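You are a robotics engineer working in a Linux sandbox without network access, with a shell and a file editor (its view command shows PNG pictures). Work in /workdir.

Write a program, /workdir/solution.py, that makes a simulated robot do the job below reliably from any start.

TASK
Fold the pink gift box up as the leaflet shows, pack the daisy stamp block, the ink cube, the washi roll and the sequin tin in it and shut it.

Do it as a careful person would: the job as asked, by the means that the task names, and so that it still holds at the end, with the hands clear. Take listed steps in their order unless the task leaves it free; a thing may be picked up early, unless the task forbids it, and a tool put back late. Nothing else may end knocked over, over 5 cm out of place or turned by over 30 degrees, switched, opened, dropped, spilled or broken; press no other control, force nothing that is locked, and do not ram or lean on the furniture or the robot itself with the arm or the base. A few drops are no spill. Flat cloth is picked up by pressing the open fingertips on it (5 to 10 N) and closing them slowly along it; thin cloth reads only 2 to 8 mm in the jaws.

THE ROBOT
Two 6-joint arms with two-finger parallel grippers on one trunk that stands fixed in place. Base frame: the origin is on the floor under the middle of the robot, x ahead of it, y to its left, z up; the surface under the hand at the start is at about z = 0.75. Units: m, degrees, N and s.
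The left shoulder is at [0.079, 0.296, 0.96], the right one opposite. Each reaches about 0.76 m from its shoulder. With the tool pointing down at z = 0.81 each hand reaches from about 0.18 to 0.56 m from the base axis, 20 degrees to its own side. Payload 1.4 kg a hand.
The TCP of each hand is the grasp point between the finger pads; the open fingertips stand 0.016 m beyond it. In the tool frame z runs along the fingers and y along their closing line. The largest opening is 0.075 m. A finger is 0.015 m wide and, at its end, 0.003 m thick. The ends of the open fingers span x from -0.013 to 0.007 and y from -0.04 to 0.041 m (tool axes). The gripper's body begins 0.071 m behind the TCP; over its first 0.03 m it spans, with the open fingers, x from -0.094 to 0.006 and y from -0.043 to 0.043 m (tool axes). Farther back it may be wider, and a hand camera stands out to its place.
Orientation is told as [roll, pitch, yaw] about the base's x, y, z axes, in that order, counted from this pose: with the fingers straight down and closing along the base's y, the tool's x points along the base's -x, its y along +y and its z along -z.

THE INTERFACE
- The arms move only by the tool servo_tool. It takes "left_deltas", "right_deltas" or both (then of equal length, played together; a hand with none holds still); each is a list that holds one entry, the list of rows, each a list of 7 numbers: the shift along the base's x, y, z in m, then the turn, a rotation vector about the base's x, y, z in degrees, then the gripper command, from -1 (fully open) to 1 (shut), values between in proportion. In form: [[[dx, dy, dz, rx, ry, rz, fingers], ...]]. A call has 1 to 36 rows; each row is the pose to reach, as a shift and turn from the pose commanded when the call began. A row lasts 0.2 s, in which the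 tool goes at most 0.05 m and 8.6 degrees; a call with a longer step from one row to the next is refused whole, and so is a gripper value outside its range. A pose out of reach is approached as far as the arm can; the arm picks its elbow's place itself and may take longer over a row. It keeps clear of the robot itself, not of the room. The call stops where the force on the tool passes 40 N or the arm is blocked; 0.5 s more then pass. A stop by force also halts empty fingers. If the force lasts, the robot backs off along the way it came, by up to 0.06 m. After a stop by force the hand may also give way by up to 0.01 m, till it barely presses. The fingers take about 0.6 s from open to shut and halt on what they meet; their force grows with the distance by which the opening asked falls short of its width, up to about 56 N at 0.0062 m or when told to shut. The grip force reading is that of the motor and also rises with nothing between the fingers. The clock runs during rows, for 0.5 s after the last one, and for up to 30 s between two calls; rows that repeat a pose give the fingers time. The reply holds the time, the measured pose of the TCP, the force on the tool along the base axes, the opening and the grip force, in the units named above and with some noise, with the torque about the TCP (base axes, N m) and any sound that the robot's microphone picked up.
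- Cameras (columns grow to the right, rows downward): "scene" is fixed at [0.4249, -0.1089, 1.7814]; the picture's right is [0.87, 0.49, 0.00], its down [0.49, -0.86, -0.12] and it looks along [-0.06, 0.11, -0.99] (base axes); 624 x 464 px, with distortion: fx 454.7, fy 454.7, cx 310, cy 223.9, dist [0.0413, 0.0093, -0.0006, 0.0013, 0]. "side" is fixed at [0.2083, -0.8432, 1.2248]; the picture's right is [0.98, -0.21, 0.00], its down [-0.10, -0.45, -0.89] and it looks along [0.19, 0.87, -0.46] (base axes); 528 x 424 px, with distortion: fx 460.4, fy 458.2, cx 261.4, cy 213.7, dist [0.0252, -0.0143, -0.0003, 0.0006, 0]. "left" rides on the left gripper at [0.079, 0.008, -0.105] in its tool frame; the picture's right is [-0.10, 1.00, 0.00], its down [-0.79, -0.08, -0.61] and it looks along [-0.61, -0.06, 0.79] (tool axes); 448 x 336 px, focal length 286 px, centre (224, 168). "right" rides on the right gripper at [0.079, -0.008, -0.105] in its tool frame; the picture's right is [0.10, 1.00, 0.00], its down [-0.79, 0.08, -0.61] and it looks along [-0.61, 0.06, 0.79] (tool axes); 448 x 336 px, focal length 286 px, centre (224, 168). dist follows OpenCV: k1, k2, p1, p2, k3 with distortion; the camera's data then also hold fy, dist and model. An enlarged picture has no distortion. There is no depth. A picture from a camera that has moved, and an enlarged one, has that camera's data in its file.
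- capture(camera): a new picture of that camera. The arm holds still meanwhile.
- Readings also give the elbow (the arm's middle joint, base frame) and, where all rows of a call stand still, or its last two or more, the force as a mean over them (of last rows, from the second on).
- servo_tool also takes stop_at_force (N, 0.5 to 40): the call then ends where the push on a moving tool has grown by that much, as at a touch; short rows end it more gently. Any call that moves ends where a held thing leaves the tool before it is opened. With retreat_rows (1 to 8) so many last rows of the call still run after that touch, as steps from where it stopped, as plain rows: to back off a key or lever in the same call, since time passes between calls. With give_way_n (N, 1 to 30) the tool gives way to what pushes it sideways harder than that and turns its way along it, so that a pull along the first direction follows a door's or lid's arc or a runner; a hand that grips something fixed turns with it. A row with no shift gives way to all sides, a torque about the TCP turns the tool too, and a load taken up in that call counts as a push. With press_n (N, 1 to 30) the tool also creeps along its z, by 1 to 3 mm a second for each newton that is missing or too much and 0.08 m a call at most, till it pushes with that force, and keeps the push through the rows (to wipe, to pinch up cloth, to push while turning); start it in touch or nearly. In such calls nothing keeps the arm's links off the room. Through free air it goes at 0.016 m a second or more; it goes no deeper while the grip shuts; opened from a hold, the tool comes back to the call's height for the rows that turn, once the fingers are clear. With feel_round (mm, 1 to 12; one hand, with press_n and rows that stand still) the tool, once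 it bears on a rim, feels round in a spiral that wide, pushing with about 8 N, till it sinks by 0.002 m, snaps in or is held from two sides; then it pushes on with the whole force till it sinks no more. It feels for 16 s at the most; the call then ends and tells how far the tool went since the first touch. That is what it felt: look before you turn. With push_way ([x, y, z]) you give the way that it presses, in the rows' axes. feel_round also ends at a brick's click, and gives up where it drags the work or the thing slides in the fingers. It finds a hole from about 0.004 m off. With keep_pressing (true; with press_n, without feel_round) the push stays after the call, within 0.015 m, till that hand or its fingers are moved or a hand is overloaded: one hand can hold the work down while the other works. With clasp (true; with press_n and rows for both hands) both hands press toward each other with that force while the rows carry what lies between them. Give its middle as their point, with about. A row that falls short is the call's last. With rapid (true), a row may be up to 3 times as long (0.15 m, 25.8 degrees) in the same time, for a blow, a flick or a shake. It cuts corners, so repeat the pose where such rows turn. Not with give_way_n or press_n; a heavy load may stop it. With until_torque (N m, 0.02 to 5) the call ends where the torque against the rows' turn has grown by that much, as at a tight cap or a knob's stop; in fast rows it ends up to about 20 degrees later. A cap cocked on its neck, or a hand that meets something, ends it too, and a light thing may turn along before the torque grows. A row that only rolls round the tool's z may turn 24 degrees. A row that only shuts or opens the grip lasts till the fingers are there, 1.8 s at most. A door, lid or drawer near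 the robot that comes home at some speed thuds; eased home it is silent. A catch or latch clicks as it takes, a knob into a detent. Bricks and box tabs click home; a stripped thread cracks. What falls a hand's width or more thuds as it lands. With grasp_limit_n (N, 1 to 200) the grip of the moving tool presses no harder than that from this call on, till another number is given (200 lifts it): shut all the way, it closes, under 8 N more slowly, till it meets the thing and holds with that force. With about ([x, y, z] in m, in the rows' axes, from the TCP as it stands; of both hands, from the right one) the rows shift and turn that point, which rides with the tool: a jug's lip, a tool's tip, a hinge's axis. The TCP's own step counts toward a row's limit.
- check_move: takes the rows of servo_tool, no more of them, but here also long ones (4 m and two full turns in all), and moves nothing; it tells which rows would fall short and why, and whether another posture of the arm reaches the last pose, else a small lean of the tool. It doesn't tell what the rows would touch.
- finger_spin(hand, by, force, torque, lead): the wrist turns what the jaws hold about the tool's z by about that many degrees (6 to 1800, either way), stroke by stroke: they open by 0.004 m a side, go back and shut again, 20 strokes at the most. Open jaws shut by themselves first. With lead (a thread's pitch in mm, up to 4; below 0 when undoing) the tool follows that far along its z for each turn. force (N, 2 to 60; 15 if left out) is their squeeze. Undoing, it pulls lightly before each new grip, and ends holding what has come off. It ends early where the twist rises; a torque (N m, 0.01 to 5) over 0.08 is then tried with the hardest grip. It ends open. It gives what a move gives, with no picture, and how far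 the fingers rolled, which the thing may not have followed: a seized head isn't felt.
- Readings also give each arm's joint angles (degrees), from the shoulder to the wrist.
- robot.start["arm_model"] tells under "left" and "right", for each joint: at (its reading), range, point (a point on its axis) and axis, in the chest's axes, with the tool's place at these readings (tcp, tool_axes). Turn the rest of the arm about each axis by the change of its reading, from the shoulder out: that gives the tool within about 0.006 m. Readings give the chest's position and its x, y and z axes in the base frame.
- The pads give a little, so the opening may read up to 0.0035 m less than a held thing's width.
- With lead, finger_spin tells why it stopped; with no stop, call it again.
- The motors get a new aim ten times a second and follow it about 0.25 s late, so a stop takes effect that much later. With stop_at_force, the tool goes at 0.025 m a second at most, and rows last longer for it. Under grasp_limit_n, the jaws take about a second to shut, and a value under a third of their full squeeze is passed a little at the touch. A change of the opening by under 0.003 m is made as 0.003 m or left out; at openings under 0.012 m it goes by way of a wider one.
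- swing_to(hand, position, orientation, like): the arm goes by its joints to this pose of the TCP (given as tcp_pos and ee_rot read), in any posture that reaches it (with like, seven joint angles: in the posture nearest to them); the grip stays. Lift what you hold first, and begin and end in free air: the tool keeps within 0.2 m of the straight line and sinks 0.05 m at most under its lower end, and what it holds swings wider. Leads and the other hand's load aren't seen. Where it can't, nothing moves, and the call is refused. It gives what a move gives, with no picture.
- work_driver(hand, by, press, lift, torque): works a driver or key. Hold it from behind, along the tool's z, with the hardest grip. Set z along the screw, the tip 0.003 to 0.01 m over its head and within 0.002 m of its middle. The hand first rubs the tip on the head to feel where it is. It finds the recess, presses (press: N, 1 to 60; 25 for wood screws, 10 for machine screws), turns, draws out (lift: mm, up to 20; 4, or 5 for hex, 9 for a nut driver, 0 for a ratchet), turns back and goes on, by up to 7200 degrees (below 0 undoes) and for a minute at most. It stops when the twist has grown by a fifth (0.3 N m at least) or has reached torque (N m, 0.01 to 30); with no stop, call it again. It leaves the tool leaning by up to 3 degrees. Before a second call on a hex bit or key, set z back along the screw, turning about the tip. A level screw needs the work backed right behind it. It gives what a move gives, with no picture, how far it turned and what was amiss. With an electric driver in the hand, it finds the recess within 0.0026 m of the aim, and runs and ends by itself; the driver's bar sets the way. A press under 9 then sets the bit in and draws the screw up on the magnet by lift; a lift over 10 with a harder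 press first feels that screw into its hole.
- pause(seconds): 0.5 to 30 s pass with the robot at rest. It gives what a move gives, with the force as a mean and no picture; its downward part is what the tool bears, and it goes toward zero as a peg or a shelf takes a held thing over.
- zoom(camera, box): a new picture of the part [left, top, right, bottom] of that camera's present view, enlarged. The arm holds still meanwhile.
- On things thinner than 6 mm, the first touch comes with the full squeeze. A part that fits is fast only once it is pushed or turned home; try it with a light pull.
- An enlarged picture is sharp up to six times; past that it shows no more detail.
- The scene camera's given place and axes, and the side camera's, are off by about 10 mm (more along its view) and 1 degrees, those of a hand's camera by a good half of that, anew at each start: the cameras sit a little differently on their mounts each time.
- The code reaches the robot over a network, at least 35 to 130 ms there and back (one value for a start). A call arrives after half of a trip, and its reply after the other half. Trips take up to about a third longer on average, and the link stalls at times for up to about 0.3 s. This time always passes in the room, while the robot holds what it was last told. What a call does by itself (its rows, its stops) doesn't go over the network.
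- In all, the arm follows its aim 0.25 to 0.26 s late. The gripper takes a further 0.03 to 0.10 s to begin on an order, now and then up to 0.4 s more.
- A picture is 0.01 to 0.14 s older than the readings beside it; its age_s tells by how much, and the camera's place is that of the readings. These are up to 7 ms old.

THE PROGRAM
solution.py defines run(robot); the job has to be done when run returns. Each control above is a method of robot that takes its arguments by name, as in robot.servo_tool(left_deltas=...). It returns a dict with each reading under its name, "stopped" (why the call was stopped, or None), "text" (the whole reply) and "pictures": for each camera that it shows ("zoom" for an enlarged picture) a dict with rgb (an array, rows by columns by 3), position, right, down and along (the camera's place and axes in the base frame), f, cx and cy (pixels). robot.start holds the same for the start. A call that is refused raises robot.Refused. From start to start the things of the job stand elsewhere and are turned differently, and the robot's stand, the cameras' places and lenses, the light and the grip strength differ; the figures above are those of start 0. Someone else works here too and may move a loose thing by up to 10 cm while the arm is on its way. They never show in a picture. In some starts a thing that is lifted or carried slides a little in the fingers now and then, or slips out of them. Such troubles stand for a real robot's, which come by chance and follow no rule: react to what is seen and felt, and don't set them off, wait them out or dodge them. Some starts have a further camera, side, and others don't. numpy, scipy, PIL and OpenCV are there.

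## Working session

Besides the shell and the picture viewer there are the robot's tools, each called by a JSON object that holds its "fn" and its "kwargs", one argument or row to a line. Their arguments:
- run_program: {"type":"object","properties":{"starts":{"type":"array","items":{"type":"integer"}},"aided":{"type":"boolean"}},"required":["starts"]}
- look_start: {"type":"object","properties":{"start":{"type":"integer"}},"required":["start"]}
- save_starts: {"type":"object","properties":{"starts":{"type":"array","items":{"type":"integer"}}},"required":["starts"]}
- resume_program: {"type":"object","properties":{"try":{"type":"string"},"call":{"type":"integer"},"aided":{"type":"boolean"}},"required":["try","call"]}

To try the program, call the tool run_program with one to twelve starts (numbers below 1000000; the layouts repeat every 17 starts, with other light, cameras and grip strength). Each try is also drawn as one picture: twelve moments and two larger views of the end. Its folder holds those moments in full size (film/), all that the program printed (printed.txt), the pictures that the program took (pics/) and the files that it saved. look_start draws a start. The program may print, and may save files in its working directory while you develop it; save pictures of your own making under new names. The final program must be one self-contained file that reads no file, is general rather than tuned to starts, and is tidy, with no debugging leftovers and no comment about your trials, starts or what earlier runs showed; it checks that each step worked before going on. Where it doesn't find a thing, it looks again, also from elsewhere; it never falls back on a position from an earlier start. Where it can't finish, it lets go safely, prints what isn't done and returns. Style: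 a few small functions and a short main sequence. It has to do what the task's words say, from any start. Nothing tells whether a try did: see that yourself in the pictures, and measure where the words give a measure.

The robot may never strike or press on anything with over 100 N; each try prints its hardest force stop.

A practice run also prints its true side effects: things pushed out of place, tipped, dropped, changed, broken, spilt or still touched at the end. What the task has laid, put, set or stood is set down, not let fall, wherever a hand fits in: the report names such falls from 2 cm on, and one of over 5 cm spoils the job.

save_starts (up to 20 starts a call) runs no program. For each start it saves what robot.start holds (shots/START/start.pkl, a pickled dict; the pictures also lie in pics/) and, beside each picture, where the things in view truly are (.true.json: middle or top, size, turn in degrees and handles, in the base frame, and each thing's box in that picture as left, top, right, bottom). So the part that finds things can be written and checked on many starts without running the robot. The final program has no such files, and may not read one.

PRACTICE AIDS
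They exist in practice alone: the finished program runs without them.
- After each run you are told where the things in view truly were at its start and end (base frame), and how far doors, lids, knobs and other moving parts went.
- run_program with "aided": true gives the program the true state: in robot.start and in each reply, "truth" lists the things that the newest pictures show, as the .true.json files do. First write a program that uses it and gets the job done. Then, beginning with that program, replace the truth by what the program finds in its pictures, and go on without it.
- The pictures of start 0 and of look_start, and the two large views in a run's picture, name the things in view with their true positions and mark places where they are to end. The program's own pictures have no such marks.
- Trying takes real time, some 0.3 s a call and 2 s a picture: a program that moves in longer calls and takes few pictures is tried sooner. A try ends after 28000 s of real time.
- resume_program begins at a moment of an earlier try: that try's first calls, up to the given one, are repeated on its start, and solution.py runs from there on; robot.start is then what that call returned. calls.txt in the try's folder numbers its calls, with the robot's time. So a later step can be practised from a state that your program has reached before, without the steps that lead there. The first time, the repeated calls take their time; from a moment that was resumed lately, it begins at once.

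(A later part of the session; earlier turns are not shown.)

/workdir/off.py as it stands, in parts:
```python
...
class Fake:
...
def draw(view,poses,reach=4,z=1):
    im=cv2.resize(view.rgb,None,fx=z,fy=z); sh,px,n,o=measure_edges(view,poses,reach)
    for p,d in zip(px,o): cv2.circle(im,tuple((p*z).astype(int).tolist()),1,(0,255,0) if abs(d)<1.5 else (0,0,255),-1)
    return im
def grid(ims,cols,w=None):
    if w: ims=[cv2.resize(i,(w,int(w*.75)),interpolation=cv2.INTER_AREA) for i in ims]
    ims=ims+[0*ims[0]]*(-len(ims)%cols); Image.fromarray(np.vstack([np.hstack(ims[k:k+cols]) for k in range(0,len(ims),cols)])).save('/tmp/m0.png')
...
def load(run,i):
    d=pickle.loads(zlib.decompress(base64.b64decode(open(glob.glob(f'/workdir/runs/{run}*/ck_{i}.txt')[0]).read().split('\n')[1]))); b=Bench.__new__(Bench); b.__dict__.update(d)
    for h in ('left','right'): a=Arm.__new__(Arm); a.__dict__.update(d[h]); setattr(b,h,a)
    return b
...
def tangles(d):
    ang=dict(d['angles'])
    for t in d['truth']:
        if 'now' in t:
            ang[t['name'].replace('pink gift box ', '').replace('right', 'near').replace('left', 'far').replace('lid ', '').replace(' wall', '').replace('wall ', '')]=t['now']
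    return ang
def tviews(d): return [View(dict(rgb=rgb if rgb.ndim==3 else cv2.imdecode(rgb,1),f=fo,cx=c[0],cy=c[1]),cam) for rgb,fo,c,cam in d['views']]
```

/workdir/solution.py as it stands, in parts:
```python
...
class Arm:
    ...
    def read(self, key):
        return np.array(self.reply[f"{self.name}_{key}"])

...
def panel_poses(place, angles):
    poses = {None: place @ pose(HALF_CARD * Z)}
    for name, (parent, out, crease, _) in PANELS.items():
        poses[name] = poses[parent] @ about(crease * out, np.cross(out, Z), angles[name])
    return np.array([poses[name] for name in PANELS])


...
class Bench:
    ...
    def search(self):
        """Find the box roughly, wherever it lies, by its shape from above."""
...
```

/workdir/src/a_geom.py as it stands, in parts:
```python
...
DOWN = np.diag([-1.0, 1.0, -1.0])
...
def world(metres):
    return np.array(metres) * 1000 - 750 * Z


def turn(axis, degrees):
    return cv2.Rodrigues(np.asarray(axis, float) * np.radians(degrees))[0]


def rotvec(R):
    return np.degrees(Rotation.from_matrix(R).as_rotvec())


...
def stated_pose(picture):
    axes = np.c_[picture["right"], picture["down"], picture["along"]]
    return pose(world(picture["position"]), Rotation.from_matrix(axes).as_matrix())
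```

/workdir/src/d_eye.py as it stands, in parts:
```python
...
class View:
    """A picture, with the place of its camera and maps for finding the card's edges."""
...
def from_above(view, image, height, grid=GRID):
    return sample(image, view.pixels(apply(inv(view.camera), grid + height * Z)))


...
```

```bash
cd /workdir; sed -n '9,200p' runs/083_start4/log.txt | cut -c1-170 | tr -s ' '
```

```text
448.5 588.0 653.5 806.0 926.0 1172.5 cal left [-0.2 -0.8 0.7 2.2 -0.1 0.3 -0.2 -0.1 -0.1 0.2 0.4 0. -4.9 6.2 3.1 0.5 -0.6 0.2 -0.1 0.1 0.2 -0.4 -0. -0.1]
== done 0 prepare call 41 sim 98 real 73
goal 395 -195 -39
hold r [ -2 -62 6] e [-2 -2 2] F [ 0 -1 21] Ty-0.1 o4/0 box [0 0 0 0 0] 
dragged [ -4. -8. -16.] r [ 0 -70 5] e [ 9 13 2] F [ 3 8 19] Ty-0.1 o4/0 box [-3 -8 0 0 0] 
 look#3 [ 399. -192.] -39.0 sc 419 off [0 0 1 0 0] 
clamp r [ 15 -32 5] e [ 2 -3 3] F [ 1 -1 30] Ty0.1 o65/9 box [-3 1 0 0 0] 
roll r [ 9 -33 8] e [-4 -4 6] F [-3 -1 27] Ty-0.5 o54/5 box [-2 2 0 0 0] ns:53
 look#4 [ 397. -189.] -38.9 sc 377 off [0 1 0 0 0] ns 23(23.0)
clamp r [ 26 -33 5] e [-1 -3 2] F [-3 -3 28] Ty-1.0 o71/0 box [0 0 0 0 0] ns:23
roll r [ 19 -33 10] e [-8 -3 8] F [-1 -1 27] Ty-0.3 o50/2 box [0 0 0 0 0] ns:85
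 look#5 [ 398. -189.] -38.9 sc 369 off [0 0 0 0 0] ns 41(42.0)
clamp r [ 34 -33 5] e [ 1 -4 2] F [-2 -3 24] Ty-0.9 o68/1 box [0 0 0 0 0] ns:44
roll r [ 30 -33 8] e [-2 -4 6] F [-1 -2 28] Ty-0.3 o26/0 box [0 0 0 0 0] ns:128
shut r [ 19 -32 12] e [-14 -3 10] F [-4 -1 26] Ty0.2 o14/7 box [0 0 0 0 0] nbe:-12 nfe:-12 ns:140
 look#6 [ 398. -189.] -38.9 sc 314 off [0 0 0 0 0] ns 85(84.0)
goal 388 -215 -12
 look#7 [ 382. -215.] -12.9 sc 429 off [1 0 1 0 0] 
clamp r [25 32 5] e [4 3 5] F [ 0 -1 28] Ty-0.8 o71/14 box [2 0 0 0 0] nbe:1 ns:84
roll r [21 32 6] e [-1 3 6] F [ 2 1 25] Ty-0.4 o55/0 box [2 0 0 0 0] fs:4
 look#8 [ 384. -215.] -12.9 sc 417 off [0 0 1 0 0] fs 2(3.7)
clamp r [22 32 6] e [4 3 5] F [ 2 -1 28] Ty-0.6 o68/14 box [2 0 0 0 0] 
roll r [12 31 7] e [-6 2 7] F [-4 1 18] Ty-0.1 o53/4 box [-1 0 0 0 0] fs:54
 look#9 [ 383. -214.] -12.7 sc 409 off [ 0 1 1 -1 0] fs 22(23.5)
clamp r [28 31 5] e [2 0 4] F [ 0 0 23] Ty-0.8 o72/4 box [ 0 1 0 -1 0] fs:24
roll r [17 31 7] e [-9 0 6] F [-4 2 16] Ty-0.1 o46/4 box [-10 0 0 0 0] fs:71
 look#10 [ 371. -212.] -12.1 sc 407 off [1 0 1 0 0] fs 36(37.3)
clamp r [30 29 5] e [3 0 4] F [ 0 1 21] Ty-0.8 o66/2 box [1 0 0 0 0] fs:41
roll r [27 34 4] e [-1 4 2] F [ 2 1 27] Ty-0.2 o28/0 box [1 0 0 0 0] fs:120
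shut r [16 33 8] e [-12 4 6] F [-3 2 22] Ty0.2 o12/6 box [1 0 0 0 0] fbe:-3 ffe:-3 fs:136
 look#11 [ 369. -210.] -11.7 sc 323 off [0 1 1 0 0] fs 79(80.6)
over 155 r [47 36 5] e [-8 6 3] F [ 4 0 27] Ty0.3 o32/4 box [0 1 0 0 0] fbe:-14 ffe:-14 fs:141
 look#12 [ 369. -210.] -11.7 sc 312 off [ 0 1 1 -1 0] fs 87(84.9)
== done 1 fold_sides call 186 sim 360 real 347
goal 395 -215 -12
 look#13 [ 392. -212.] -11.6 sc 336 off [ 1 1 1 -1 0] 
hold l [ 9 114 1] e [-1 -5 -5] F [ 5 -3 29] Ty0.8 o59/0 box [ 1 0 1 -1 0] fbe:-5 ffe:-5 fs:85 nfe:1
 look#14 [ 394. -212.] -11.6 sc 221 off [ 0 0 1 -1 0] 
ear [ 16. 16. -89.] r [-127 -130 16] e [-1 1 0] F [ 0 1 -2] Ty-0.0 o12/0 box [-1 1 1 -1 0] 
swept r [-71 -52 16] e [1 3 0] F [ 0 -2 0] Ty-0.0 o28/1 box [-1 1 1 -1 0] nbe:147 ns:87
 look#15 [ 393. -211.] -11.6 sc 235 off [ 0 0 1 -1 0] nbe 90(87.3)
ear [ 16. 16. -89.] r [ 126 -132 15] e [-1 -1 -1] F [ 3 0 -1] Ty0.0 o12/0 box [ 0 0 1 -1 0] 
swept r [ 71 -52 14] e [-1 4 -2] F [2 0 0] Ty-0.0 o30/1 box [ 0 0 1 -1 0] fbe:144 fs:88 nbe:87
 look#16 [ 393. -211.] -11.4 sc 166 off [ 0 0 1 -1 0] fbe 70(87.3)
WRONG far back ear
goal 375 -215 -12
 look#17 [ 380. -211.] -11.0 sc 349 off [0 0 1 0 0] 
hold r [ 9 -114 4] e [-5 1 -1] F [-3 0 32] Ty-0.0 o60/0 box [0 0 0 0 0] fbe:87 fs:84 ns:84
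 look#18 [ 381. -211.] -11.1 sc 271 off [0 0 0 0 0] 
ear [-14. 18. 74.] l [-127 131 16] e [2 0 0] F [1 0 0] Ty-0.0 o12/0 box [0 0 0 0 0] 
swept l [-74 59 14] e [-2 3 -2] F [-2 3 2] Ty-0.0 o31/1 box [0 0 0 0 0] nfe:142 ns:89
 look#19 [ 381. -211.] -11.1 sc 248 off [-1 0 0 0 0] nfe 83(84.7)
ear [-33. -2. 79.] l [136 130 16] e [ 1 -1 0] F [-1 0 0] Ty-0.0 o13/0 box [0 0 0 0 0] 
swept l [74 53 22] e [ 2 -3 6] F [-2 3 1] Ty0.0 o37/0 box [-1 0 0 0 0] ffe:146 fs:81
 look#20 [ 381. -210.] -11.1 sc 252 off [1 0 0 0 0] ffe 86(86.8)
== done 2 fold_ears call 257 sim 569 real 588
clamp r [ 15 -25 5] e [ 3 -3 5] F [ 2 -1 28] Ty-0.2 o68/10 box [0 3 1 0 0] ffe:87 fs:85 nfe:84 ns:84
roll r [ 3 -23 5] e [-10 -1 5] F [ 0 -2 27] Ty-0.3 o51/1 box [0 2 1 0 0] ffe:84 inner:14 top:42
 look#21 [ 381. -211.] -11.2 sc 310 off [0 0 1 0 0] top 8(16.4)
WRONG top
hold r [-28 -35 7] e [-6 3 1] F [-1 -3 34] Ty-0.2 o3/0 box [0 0 0 0 0] inner:0 top:16
under l [-18 174 6] e [ 2 10 -2] F [-1 4 2] Ty-0.0 o0/0 box [0 0 0 0 0] inner:2 top:18
0 l [-17 162 18] e [3 1 2] F [-1 2 -1] Ty-0.0 o0/0 box [0 0 0 0 0] front:4 inner:6 top:28
45 l [-22 129 65] e [-2 -1 0] F [ 1 3 -2] Ty-0.0 o0/0 box [0 0 0 0 0] front:44 top:30
90 l [-20 70 81] e [ 0 -2 4] F [-2 2 3] Ty0.0 o50/0 box [0 0 0 0 0] ffe:89 fs:84 front:88 nfe:89
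(149, [0, -2, -5]) l [-20 54 73] e [ 0 -2 2] F [-1 3 7] Ty0.0 o53/2 box [0 0 0 0 0] ffe:95 front:91 inner:12 nfe:95 top:47
(181, [0, -3, -7]) l [-20 48 56] e [ 0 -2 4] F [-1 4 9] Ty0.0 o48/2 box [0 0 0 0 0] ffe:98 fs:85 inner:24 nfe:98 ns:85 top:67
(213, [0, -2, -4]) l [-31 51 23] e [-11 -2 -13] F [-2 2 0] Ty0.0 o37/3 box [0 0 0 0 0] ffe:90 fs:90 front:89 inner:42 nfe:90 ns:90 top:97
TEXT ['stopped in row 2 (left hand): the held thing left the tool; the commanded pose is now the measured one']
TEXT ['stopped in row 2 (left hand): the held thing left the tool; the commanded pose is now the measured one']
(245, [2, -2, 0]) l [-28 64 18] e [-8 0 -5] F [-5 8 3] Ty0.1 o25/4 box [0 0 0 0 0] inner:58
squeezed l [-24 87 7] e [-4 -1 -3] F [ 2 -3 6] Ty0.0 o9/36 box [0 0 0 0 0] fs:88 front:90 inner:109 ns:88 top:71
eased l [-26 88 5] e [-6 0 -5] F [-3 3 3] Ty0.0 o14/0 box [0 0 0 0 0] top:70
squeezed l [-24 87 6] e [-4 -1 -4] F [ 2 -3 6] Ty0.2 o9/35 box [0 0 0 0 0] inner:108 top:72
eased l [-26 89 5] e [-6 1 -5] F [-5 4 2] Ty0.0 o14/0 box [0 0 0 0 0] inner:105 top:74
squeezed l [-23 88 6] e [-3 0 -4] F [ 0 -1 2] Ty0.0 o9/40 box [1 0 0 0 0] inner:104 top:77
eased l [-26 88 5] e [-6 0 -5] F [-3 3 2] Ty0.0 o14/0 box [1 0 0 0 0] inner:102
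 look#22 [ 381. -211.] -10.9 sc 370 off [1 0 1 0 0] front 90(89.6)
FAILED fold_front Stuck('the front wall did not lock') 
```

```bash
cd /workdir && for s in 1 3; do echo "## $s"; grep -E "^(==|FAILED|MISHAP|WRONG|TEXT|  look|goal|search|dragged|touch)" runs/083_start$s/log.txt | cut -c1-210| tr -s ' '; done; echo '## 8'; sed -n '1,22p' runs/083_start8/log.txt | cut -c1-200| tr -s ' '
```

```text
## 1
search [ 416. -148.] 16
 look#1 [ 386. -133.] 14.5 sc 406 off [0 0 0 0 0] 
 look#2 [ 386. -133.] 14.5 sc 408 off [0 0 0 0 0] 
== done 0 prepare call 41 sim 104 real 79
goal 387 -185 15
dragged [ -3. -5. -16.] r [ -10 -115 5] e [ 4 -4 2] F [ 3 5 14] Ty-0.0 o4/2 box [ -9 -49 0 -1 0] 
 look#3 [ 390. -184.] 13.9 sc 402 off [ 0 -1 1 0 0] 
 look#4 [ 391. -183.] 13.9 sc 447 off [-2 0 0 0 0] ns 28(24.8)
 look#5 [ 391. -183.] 13.8 sc 449 off [-2 0 0 0 0] ns 53(51.5)
TEXT ['stopped in row 6 (right hand): the held thing left the tool; the commanded pose is now the measured one']
 look#6 [ 394. -183.] 13.6 sc 369 off [0 0 1 0 0] ns 80(79.4)
 look#7 [ 394. -183.] 13.5 sc 329 off [-1 0 1 0 0] ns 30(86.5)
WRONG near side
goal 388 -215 -12
 look#8 [ 390. -214.] -11.8 sc 348 off [-1 0 1 0 0] 
 look#9 [ 391. -213.] -11.8 sc 335 off [-2 0 0 0 0] fs 21(21.8)
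 look#10 [ 380. -211.] -11.0 sc 321 off [-2 -1 1 0 0] fs 30(30.2)
 look#11 [ 376. -210.] -10.7 sc 328 off [-1 0 1 0 0] fs 38(39.0)
 look#12 [ 373. -209.] -10.5 sc 232 off [0 0 1 0 0] fs 80(81.1)
 look#13 [ 373. -209.] -10.4 sc 231 off [0 0 1 0 0] fs 85(86.2)
== done 1 fold_sides call 211 sim 428 real 411
goal 395 -215 -12
 look#14 [ 395. -216.] -12.2 sc 272 off [-2 0 1 0 0] 
 look#15 [ 394. -215.] -12.2 sc 210 off [-1 -1 1 0 0] 
TEXT ["right hand out of reach, approached as far as the arm can: row 19 (row 19: the arm would meet the robot's body; short by 0.01 m and 1.0 degrees)"]
MISHAP the near back ear would not stay in | the right arm was held up ['sweep_ear', 'travel', 'go', 'play']
search [ 392. -216.] -12
 look#16 [ 393. -216.] -12.2 sc 349 off [0 0 1 0 0] nbe -9(-9.7)
 look#17 [ 394. -215.] -12.3 sc 224 off [-1 0 1 0 0] 
TEXT ["right hand out of reach, approached as far as the arm can: row 19 (row 19: the arm would meet the robot's body; short by 0.01 m and 1.0 degrees)"]
MISHAP the near back ear would not stay in | the right arm was held up ['sweep_ear', 'travel', 'go', 'play']
search [ 392. -216.] -12
 look#18 [ 393. -216.] -12.2 sc 353 off [0 0 1 0 0] nbe -10(-9.7)
 look#19 [ 394. -215.] -12.2 sc 224 off [-1 -1 1 0 0] 
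TEXT ["right hand out of reach, approached as far as the arm can: row 19 (row 19: the arm would meet the robot's body; short by 0.009 m and 1.0 degrees)"]
MISHAP the near back ear would not stay in | the right arm was held up ['sweep_ear', 'travel', 'go', 'play']
search [ 392. -216.] -12
 look#20 [ 393. -216.] -12.2 sc 351 off [0 0 1 0 0] nbe -9(-9.7)
FAILED fold_ears Stuck('the near back ear would not stay in') 
## 3
search [ 548. -212.] -20
 look#1 [ 553. -214.] -21.0 sc 418 off [0 0 0 0 0] 
 look#2 [ 553. -214.] -21.0 sc 418 off [0 0 0 0 0] 
== done 0 prepare call 41 sim 100 real 77
goal 462 -269 -21
dragged [ -3. -4. -16.] r [ -66 -145 3] e [ 0 -1 0] F [ 6 6 15] Ty0.1 o4/1 box [-64 -80 0 -1 0] 
 look#3 [ 465. -266.] -22.3 sc 342 off [ 0 -1 1 0 0] 
 look#4 [ 466. -267.] -22.3 sc 377 off [-1 -1 1 0 0] ns 25(25.2)
 look#5 [ 466. -267.] -22.2 sc 389 off [-1 0 1 0 0] ns 40(39.7)
TEXT ['stopped in row 6 (right hand): the held thing left the tool; the commanded pose is now the measured one']
TEXT ['stopped in row 3 (right hand): the force on the tool passed its limit at 40 N (the readings are from after the stop); the commanded pose is now the measured one']
MISHAP the near side would not stand up | the right arm was held up ['stroke', 'go', 'play']
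search [ 488. -276.] -28
 look#6 [ 485. -275.] -26.1 sc 451 off [1 0 1 0 0] ns 78(79.6)
 look#7 [ 485. -275.] -26.1 sc 304 off [ 0 -1 1 0 0] ns 93(86.2)
WRONG near side
goal 432 -265 -12
 look#8 [ 437. -265.] -11.9 sc 351 off [-1 -1 1 0 0] 
 look#9 [ 432. -264.] -11.7 sc 348 off [-1 -1 1 0 0] fs 20(24.1)
 look#10 [ 415. -260.] -11.3 sc 288 off [0 0 1 0 0] fs 28(31.9)
 look#11 [ 414. -260.] -11.2 sc 281 off [ 0 -1 1 0 0] fs 45(45.8)
 look#12 [ 412. -259.] -11.2 sc 215 off [ 0 -1 1 0 0] fs 85(86.8)
== done 1 fold_sides call 200 sim 379 real 358
goal 412 -245 -12
 look#13 [ 410. -246.] -12.6 sc 212 off [-1 -1 1 1 0] 
 look#14 [ 409. -247.] -12.7 sc 95 off [0 0 1 0 0] 
TEXT ["right hand out of reach, approached as far as the arm can: row 17 (row 17: the arm would meet the robot's body; short by 0.008 m and 1.0 degrees)"]
MISHAP the near back ear would not stay in | the right arm was held up ['sweep_ear', 'travel', 'go', 'play']
search [ 408. -248.] -12
 look#15 [ 408. -247.] -12.7 sc 244 off [1 0 1 0 0] nbe 21(-8.8)
WRONG near back ear
 look#16 [ 409. -247.] -12.8 sc 95 off [-1 0 1 0 0] 
TEXT ["right hand out of reach, approached as far as the arm can: row 17 (row 17: the arm would meet the robot's body; short by 0.009 m and 1.0 degrees)"]
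MISHAP the near back ear would not stay in | the right arm was held up ['sweep_ear', 'travel', 'go', 'play']
search [ 408. -248.] -12
 look#17 [ 408. -248.] -12.8 sc 241 off [0 0 1 0 0] nbe 89(-8.8)
WRONG near back ear
 look#18 [ 408. -248.] -12.6 sc 132 off [ 1 -1 1 0 0] 
TEXT ["right hand out of reach, approached as far as the arm can: row 17 (row 17: the arm would meet the robot's body; short by 0.008 m and 1.0 degrees)"]
MISHAP the near back ear would not stay in | the right arm was held up ['sweep_ear', 'travel', 'go', 'play']
search [ 408. -248.] -12
 look#19 [ 408. -248.] -12.8 sc 246 off [ 0 -1 1 0 0] nbe 21(-8.8)
WRONG near back ear
FAILED fold_ears Stuck('the near back ear would not stay in') 
## 8
search [ 344. -216.] 0
blank [ 349.1 -229.4] [ 5.1 -13.4 -0.7 0.6 0.2 5. -0. -0.7 0. ] 408.0
room 156 495 1287 [359.7 99. ] [376 -8]
 look#1 [ 349. -229.] -0.7 sc 408 off [0 0 0 0 0] 
mount [ 3.9 2.6 -2.6 -1. ]
428.5 661.5 787.5 910.5 1058.5 1318.5 cal right [ -0. -0.1 0.9 -0.9 -2.9 -1.2 0. 0.1 0.1 0.1 0.1 0. -11.2 -7.9 8.7 -0.1 -1.4 -0.1 -0.1 -0.3 -0. -0.1 -0.1 0.2]
 look#2 [ 349. -229.] -0.7 sc 406 off [0 0 0 0 0] 
mount [-2.3 -0.1 5.6 -0.4]
641.5 757.5 1023.5 1134.5 1324.0 1574.0 cal left [ 0.3 0.1 0.8 -2.1 0.5 1.5 -0.4 0.1 0.4 0.5 0. 0.1 -21.6 -1.4 13.8 -0.3 -0.7 0.4 0.1 0.1 0.1 -0.2 -0.7 -0.1]
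== done 0 prepare call 41 sim 104 real 79
goal 349 -229 -1
TEXT ["right hand out of reach, approached as far as the arm can: row 6 (row 6: the arm would meet the robot's body; short by 0.006 m and 1.0 degrees)"]
MISHAP the near side would not stand up | the right arm was held up ['stroke', 'go', 'play']
search [ 344. -224.] 0
 look#3 [ 347. -228.] -0.8 sc 512 off [0 1 1 0 0] ns 1(0.0)
TEXT ["right hand out of reach, approached as far as the arm can: row 5 (row 5: the arm would meet the robot's body; short by 0.004 m and 1.0 degrees)"]
MISHAP the near side would not stand up | the right arm was held up ['stroke', 'go', 'play']
search [ 344. -228.] 0
 look#4 [ 345. -228.] -0.8 sc 501 off [0 1 1 0 0] ns 0(0.0)
TEXT ["right hand out of reach, approached as far as the arm can: row 5 (row 5: the arm would meet the robot's body; short by 0.004 m and 1.0 degrees)"]
MISHAP the near side would not stand up | the right arm was held up ['stroke', 'go', 'play']
search [ 344. -224.] 0
```

```bash
cd /workdir
cp solution.py /tmp/sol_keep.py; cat src/a_geom.py > solution.py; cat >> solution.py <<'E'
def run(robot):
    f=open('log.txt','w'); p0=world(robot.start['right_tcp_pos']); R0=Rotation.from_euler('xyz',robot.start['right_ee_rot'],degrees=True).as_matrix()@DOWN
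    for name,R in (('v0',DOWN),('s90',turn(Z,90)@DOWN),('s-90',turn(Z,-90)@DOWN),('s90in15',turn(Y,15)@turn(Z,90)@DOWN),('s90out15',turn(Y,-15)@turn(Z,90)@DOWN),('ear',turn(Z,-102)@turn(Y,21)@DOWN),('ear10',turn(Z,-12)@turn(Y,10)@turn(Z,-90)@turn(Y,21)@DOWN)):
        for z in (-10,30,110):
            out=[]
            for y in (-130,-210,-290,-370,-450):
                rows=[[*((np.array([x,y,z])-p0)/1000),*rotvec(R@R0.T),-1] for x in [330]+list(range(290,149,-5))]
                t=robot.check_move(right_deltas=[[list(map(float,r)) for r in rows]])['text']
                m=re.search(r'rows? (\d+)',t)
                out.append('%s%s'%(290-5*(int(m[1])-2),'b' if 'body' in t else '?') if m else '-')
                if name=='s90' and z==30 and y==-290: print(t[:700],file=f)
            print(name,z,*out,file=f,flush=True)
E
python3 - <<'E'
exec(open('/workdir/off.py').read())
ims=[]
for s,n in ((4,16),(4,21),(1,7),(3,7)):
    d=pickle.load(open(f'/workdir/runs/083_start{s}/look_{n:03d}.pkl','rb')); P=panel_poses(d['place'],tangles(d))
    for v in tviews(d): ims.append(draw(v,inv(v.camera)@P)); print(v.rgb.shape,end=' ')
grid(ims,4,440)
E
```

```text
(458, 624, 3) (336, 448, 3) (458, 624, 3) (336, 448, 3) (458, 624, 3) (336, 448, 3) (458, 624, 3) (336, 448, 3) 
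```

{"fn": "run_program", "kwargs": {
  "starts": [1],
  "aided": true
}}

```text
start 1: the program ran to its end; ended at 16 s after 105 calls; force stops 0; side effects: none; picture: runs/084_start1/film.png
truly, at the start (base frame, m): pink gift box middle [0.393, -0.133, 0.751], turned -165.0 degrees; daisy stamp block middle [0.547, 0.223, 0.768], turned -144.0 degrees; pink gift box inside top [0.393, -0.135, 0.753], turned -165.0 degrees; ink cube middle [0.478, 0.181, 0.768], turned -154.0 degrees; washi roll middle [0.5, 0.299, 0.768], turned 32.0 degrees; sequin tin middle [0.431, 0.257, 0.767], turned -138.0 degrees; pink gift box right front ear middle [0.247, -0.055, 0.751], turned to -0.0 degrees (shut 90.0, open 0.0); pink gift box right side middle [0.276, -0.164, 0.751], turned to 0.0 degrees (shut 90.0, open 0.0); pink gift box front wall middle [0.364, -0.026, 0.751], turned to -0.0 degrees (shut 90.0, open 0.0); pink gift box wall top middle [0.357, 0.0, 0.751], turned to -0.0 degrees (shut 90.0, open 0.0); pink gift box inner wall middle [0.35, 0.026, 0.751], turned to 0.0 degrees (shut 90.0, open 0.0); order board middle [0.489, 0.24, 0.754], turned -148.0 degrees; pink gift box right back ear middle [0.304, -0.271, 0.751], turned to 0.0 degrees (shut 90.0, open 0.0); pink gift box left front ear middle [0.48, 0.006, 0.751], turned to -0.0 degrees (shut 90.0, open 0.0); pink gift box back wall middle [0.421, -0.24, 0.751], turned to -0.0 degrees (shut 90.0, open 0.0); pink gift box left side middle [0.509, -0.102, 0.751], turned to 0.0 degrees (shut 90.0, open 0.0)
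truly, at the end (base frame, m): pink gift box middle [0.393, -0.133, 0.751], turned -165.0 degrees; daisy stamp block middle [0.547, 0.223, 0.768], turned -144.0 degrees; pink gift box inside top [0.393, -0.135, 0.753], turned -165.0 degrees; ink cube middle [0.478, 0.181, 0.768], turned -154.0 degrees; washi roll middle [0.5, 0.299, 0.768], turned 32.0 degrees; sequin tin middle [0.431, 0.257, 0.767], turned -138.0 degrees; pink gift box right front ear middle [0.247, -0.055, 0.751], turned to -0.0 degrees (shut 90.0, open 0.0); pink gift box right side middle [0.276, -0.164, 0.751], turned to 0.0 degrees (shut 90.0, open 0.0); pink gift box front wall middle [0.364, -0.026, 0.751], turned to -0.0 degrees (shut 90.0, open 0.0); pink gift box wall top middle [0.357, 0.0, 0.751], turned to -0.0 degrees (shut 90.0, open 0.0); pink gift box inner wall middle [0.35, 0.026, 0.751], turned to 0.0 degrees (shut 90.0, open 0.0); order board middle [0.489, 0.24, 0.754], turned -148.0 degrees; pink gift box right back ear middle [0.304, -0.271, 0.751], turned to 0.0 degrees (shut 90.0, open 0.0); pink gift box left front ear middle [0.48, 0.006, 0.751], turned to -0.0 degrees (shut 90.0, open 0.0); pink gift box back wall middle [0.421, -0.24, 0.751], turned to -0.0 degrees (shut 90.0, open 0.0); pink gift box left side middle [0.509, -0.102, 0.751], turned to 0.0 degrees (shut 90.0, open 0.0)
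truly, parts that move: pink gift box right front ear turns from 90 (shut) to 0 (open) degrees: -0 at the start, -0 to -0 on the way, -0 at the end; pink gift box right side turns from 90 (shut) to 0 (open) degrees: 0 at the start, 0 to 0 on the way, 0 at the end; pink gift box front wall turns from 90 (shut) to 0 (open) degrees: -0 at the start, -0 to -0 on the way, -0 at the end; pink gift box wall top turns from 90 (shut) to 0 (open) degrees: -0 at the start, -0 to -0 on the way, -0 at the end; pink gift box inner wall turns from 90 (shut) to 0 (open) degrees: 0 at the start, 0 to 0 on the way, 0 at the end; pink gift box right back ear turns from 90 (shut) to 0 (open) degrees: 0 at the start, 0 to 0 on the way, 0 at the end; pink gift box left front ear turns from 90 (shut) to 0 (open) degrees: -0 at the start, -0 to -0 on the way, -0 at the end; pink gift box back wall turns from 90 (shut) to 0 (open) degrees: -0 at the start, -0 to -0 on the way, -0 at the end
```

```bash
cd /workdir && cat runs/084*/log.txt
```

```text
v0 -10 255b 255b 255b 255b 165b
v0 30 165b 175b 195b 175b 165b
v0 110 165b 165b 220b 165b 165b
s90 -10 220b 220b 220b 220b 250?
right hand would fall short: row 16, 17, 18, 19, 20, 21, 22, 23, 24, 25, 26, 27, 28, 29, 30 (row 16: the arm would meet the robot's body; short by 0.007 m and 0.0 degrees; no clear posture reaches the last pose from here)
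s90 30 220b 220b 220b 220b 250?
s90 110 200b 200b 200b 200b 250?
s-90 -10 285? 220b 220b 220b 180b
s-90 30 285? 220b 220b 220b -
s-90 110 285? 200b 200b 200b -
s90in15 -10 205b 205b 205b 205b 205b
s90in15 30 205b 205b 205b 205b 205b
s90in15 110 205b 205b 205b 205b 200?
s90out15 -10 230b 230b 230b 230b 285?
s90out15 30 240b 240b 240b 240b 285?
s90out15 110 205b 205b 205b 205b 285?
ear -10 290? 230b 230b 230b -
ear 30 290? 245b 245b 235b -
ear 110 290? 205b 205b 205b 195b
ear10 -10 290? 225b 225b 225b -
ear10 30 290? 240b 240b 230b -
ear10 110 290? 205b 205b 205b 200b
```

View /tmp/m0.png

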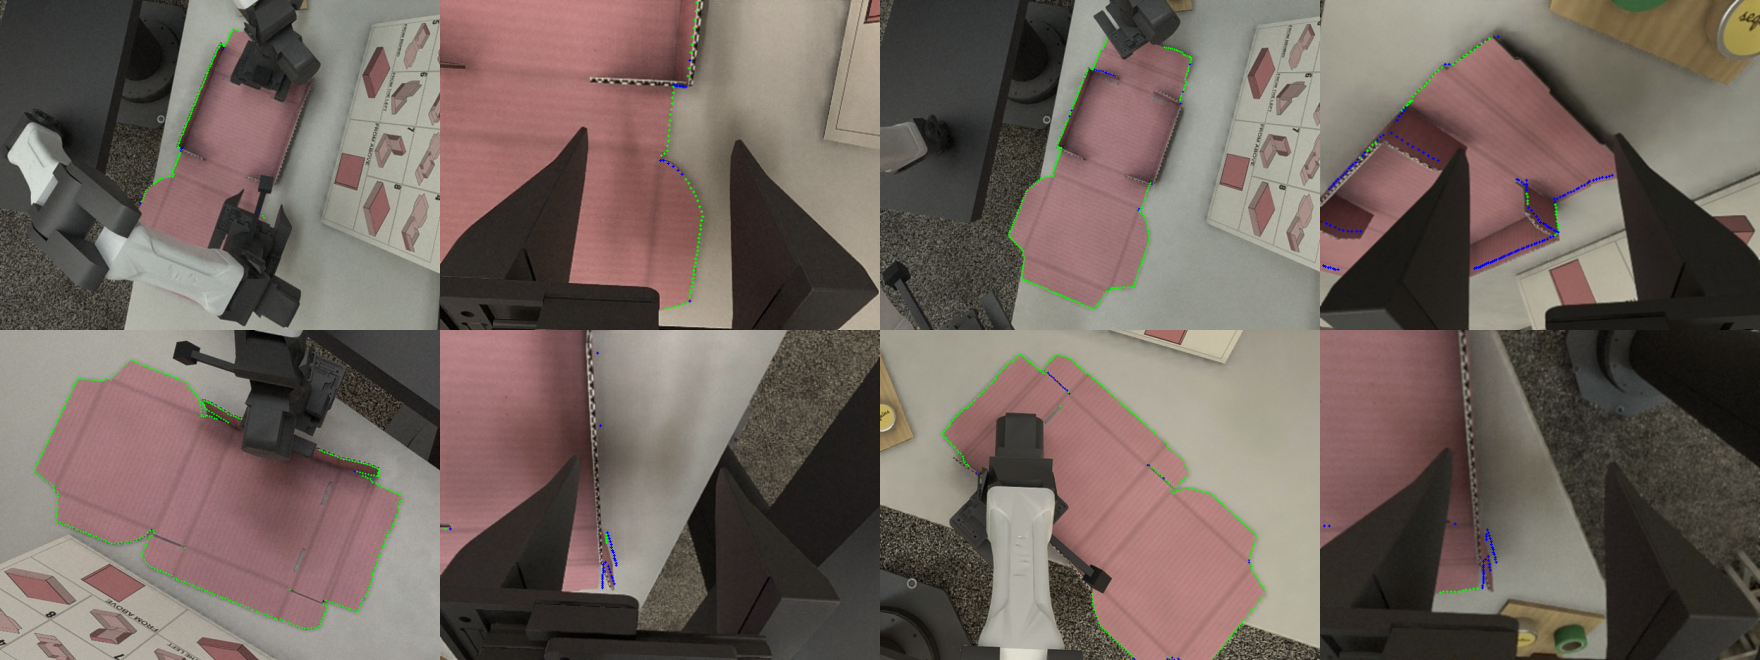

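```bash
cd /workdir && python3 - <<'E'
exec(open('/workdir/off.py').read())
ims=[]
for i in (8,0,1,2,6,7,9,15,10,13):
    r=Fake(i); p=dict(r.start['pictures']['scene']); K=np.array([[p['f'],0,p['cx']],[0,p.get('fy',p['f']),p['cy']],[0,0,1]])
    if 'dist' in p and len(p['dist'])==5: p['rgb']=cv2.undistort(p['rgb'],K,np.array(p['dist']))
    v=View(p,stated_pose(p)); im=from_above(v,v.rgb,0)[25:190,40:260].copy(); im[(EDGES[i]+378)//4-25,::6]=(255,0,0); ims.append(im)
grid(ims,5,330)
E
```

```text
Traceback (most recent call last):
  File "<stdin>", line 6, in <module>
NameError: name 'EDGES' is not defined
```

View /tmp/m0.png

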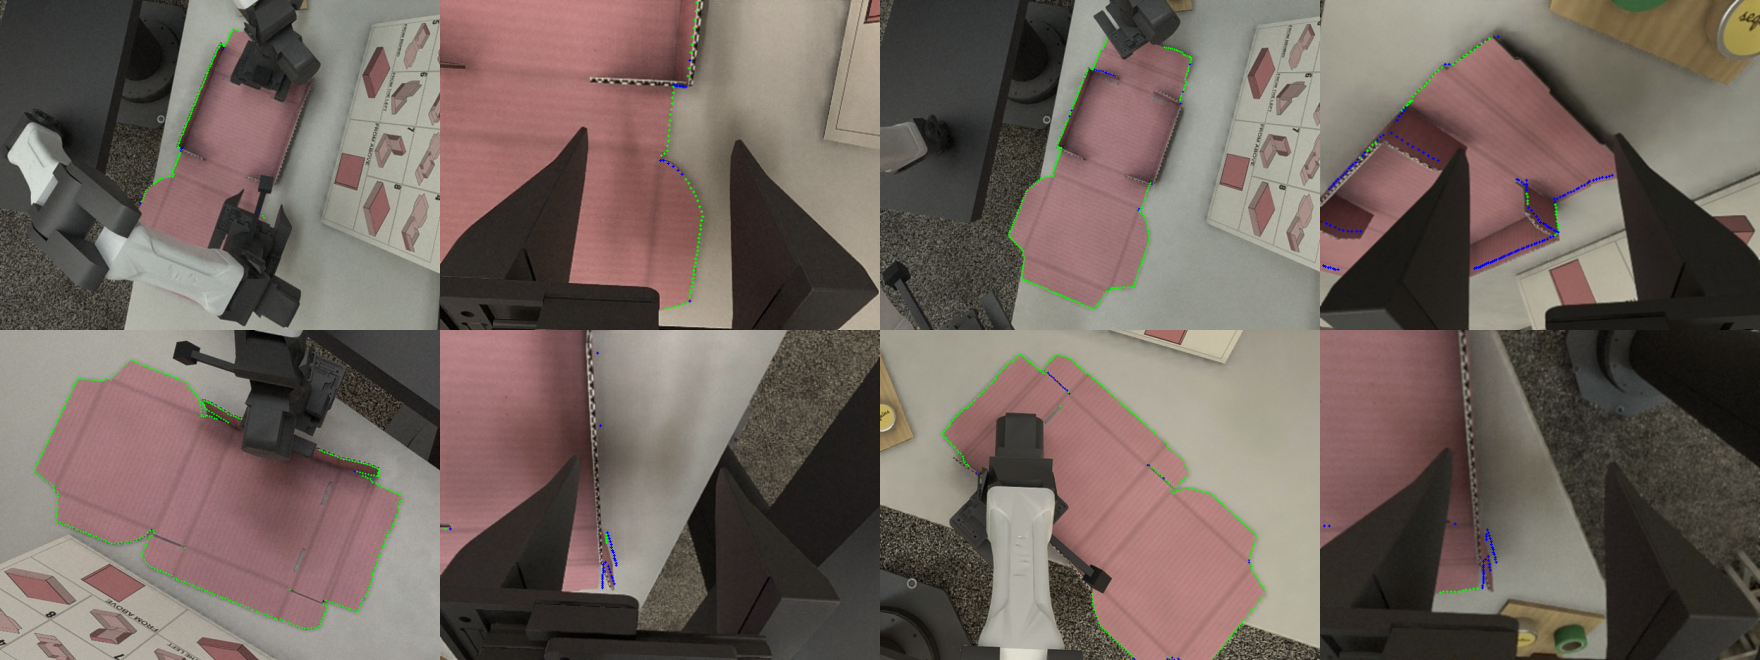

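```bash
cd /workdir && cat >> off.py <<'E'
EDGES={8:150,3:350,**dict.fromkeys((0,1,2,6,7,9,15),200),**dict.fromkeys((4,10,12,13),250),**dict.fromkeys((5,11,14,16),300)}
def start_view(i):
    p=dict(Fake(i).start['pictures']['scene']); K=np.array([[p['f'],0,p['cx']],[0,p.get('fy',p['f']),p['cy']],[0,0,1]])
    if 'dist' in p and len(p['dist'])==5: p['rgb']=cv2.undistort(p['rgb'],K,np.array(p['dist']))
    return View(p,stated_pose(p))
E
python3 - <<'E'
exec(open('/workdir/off.py').read())
ims=[]
for i in (8,0,1,2,7,15):
    v=start_view(i); im=from_above(v,v.rgb,0)[25:190,40:260].copy(); im[(EDGES[i]+378)//4-25,::6]=(255,0,0); ims.append(im)
grid(ims,3,400); print('ok')
E
```

```text
ok
```

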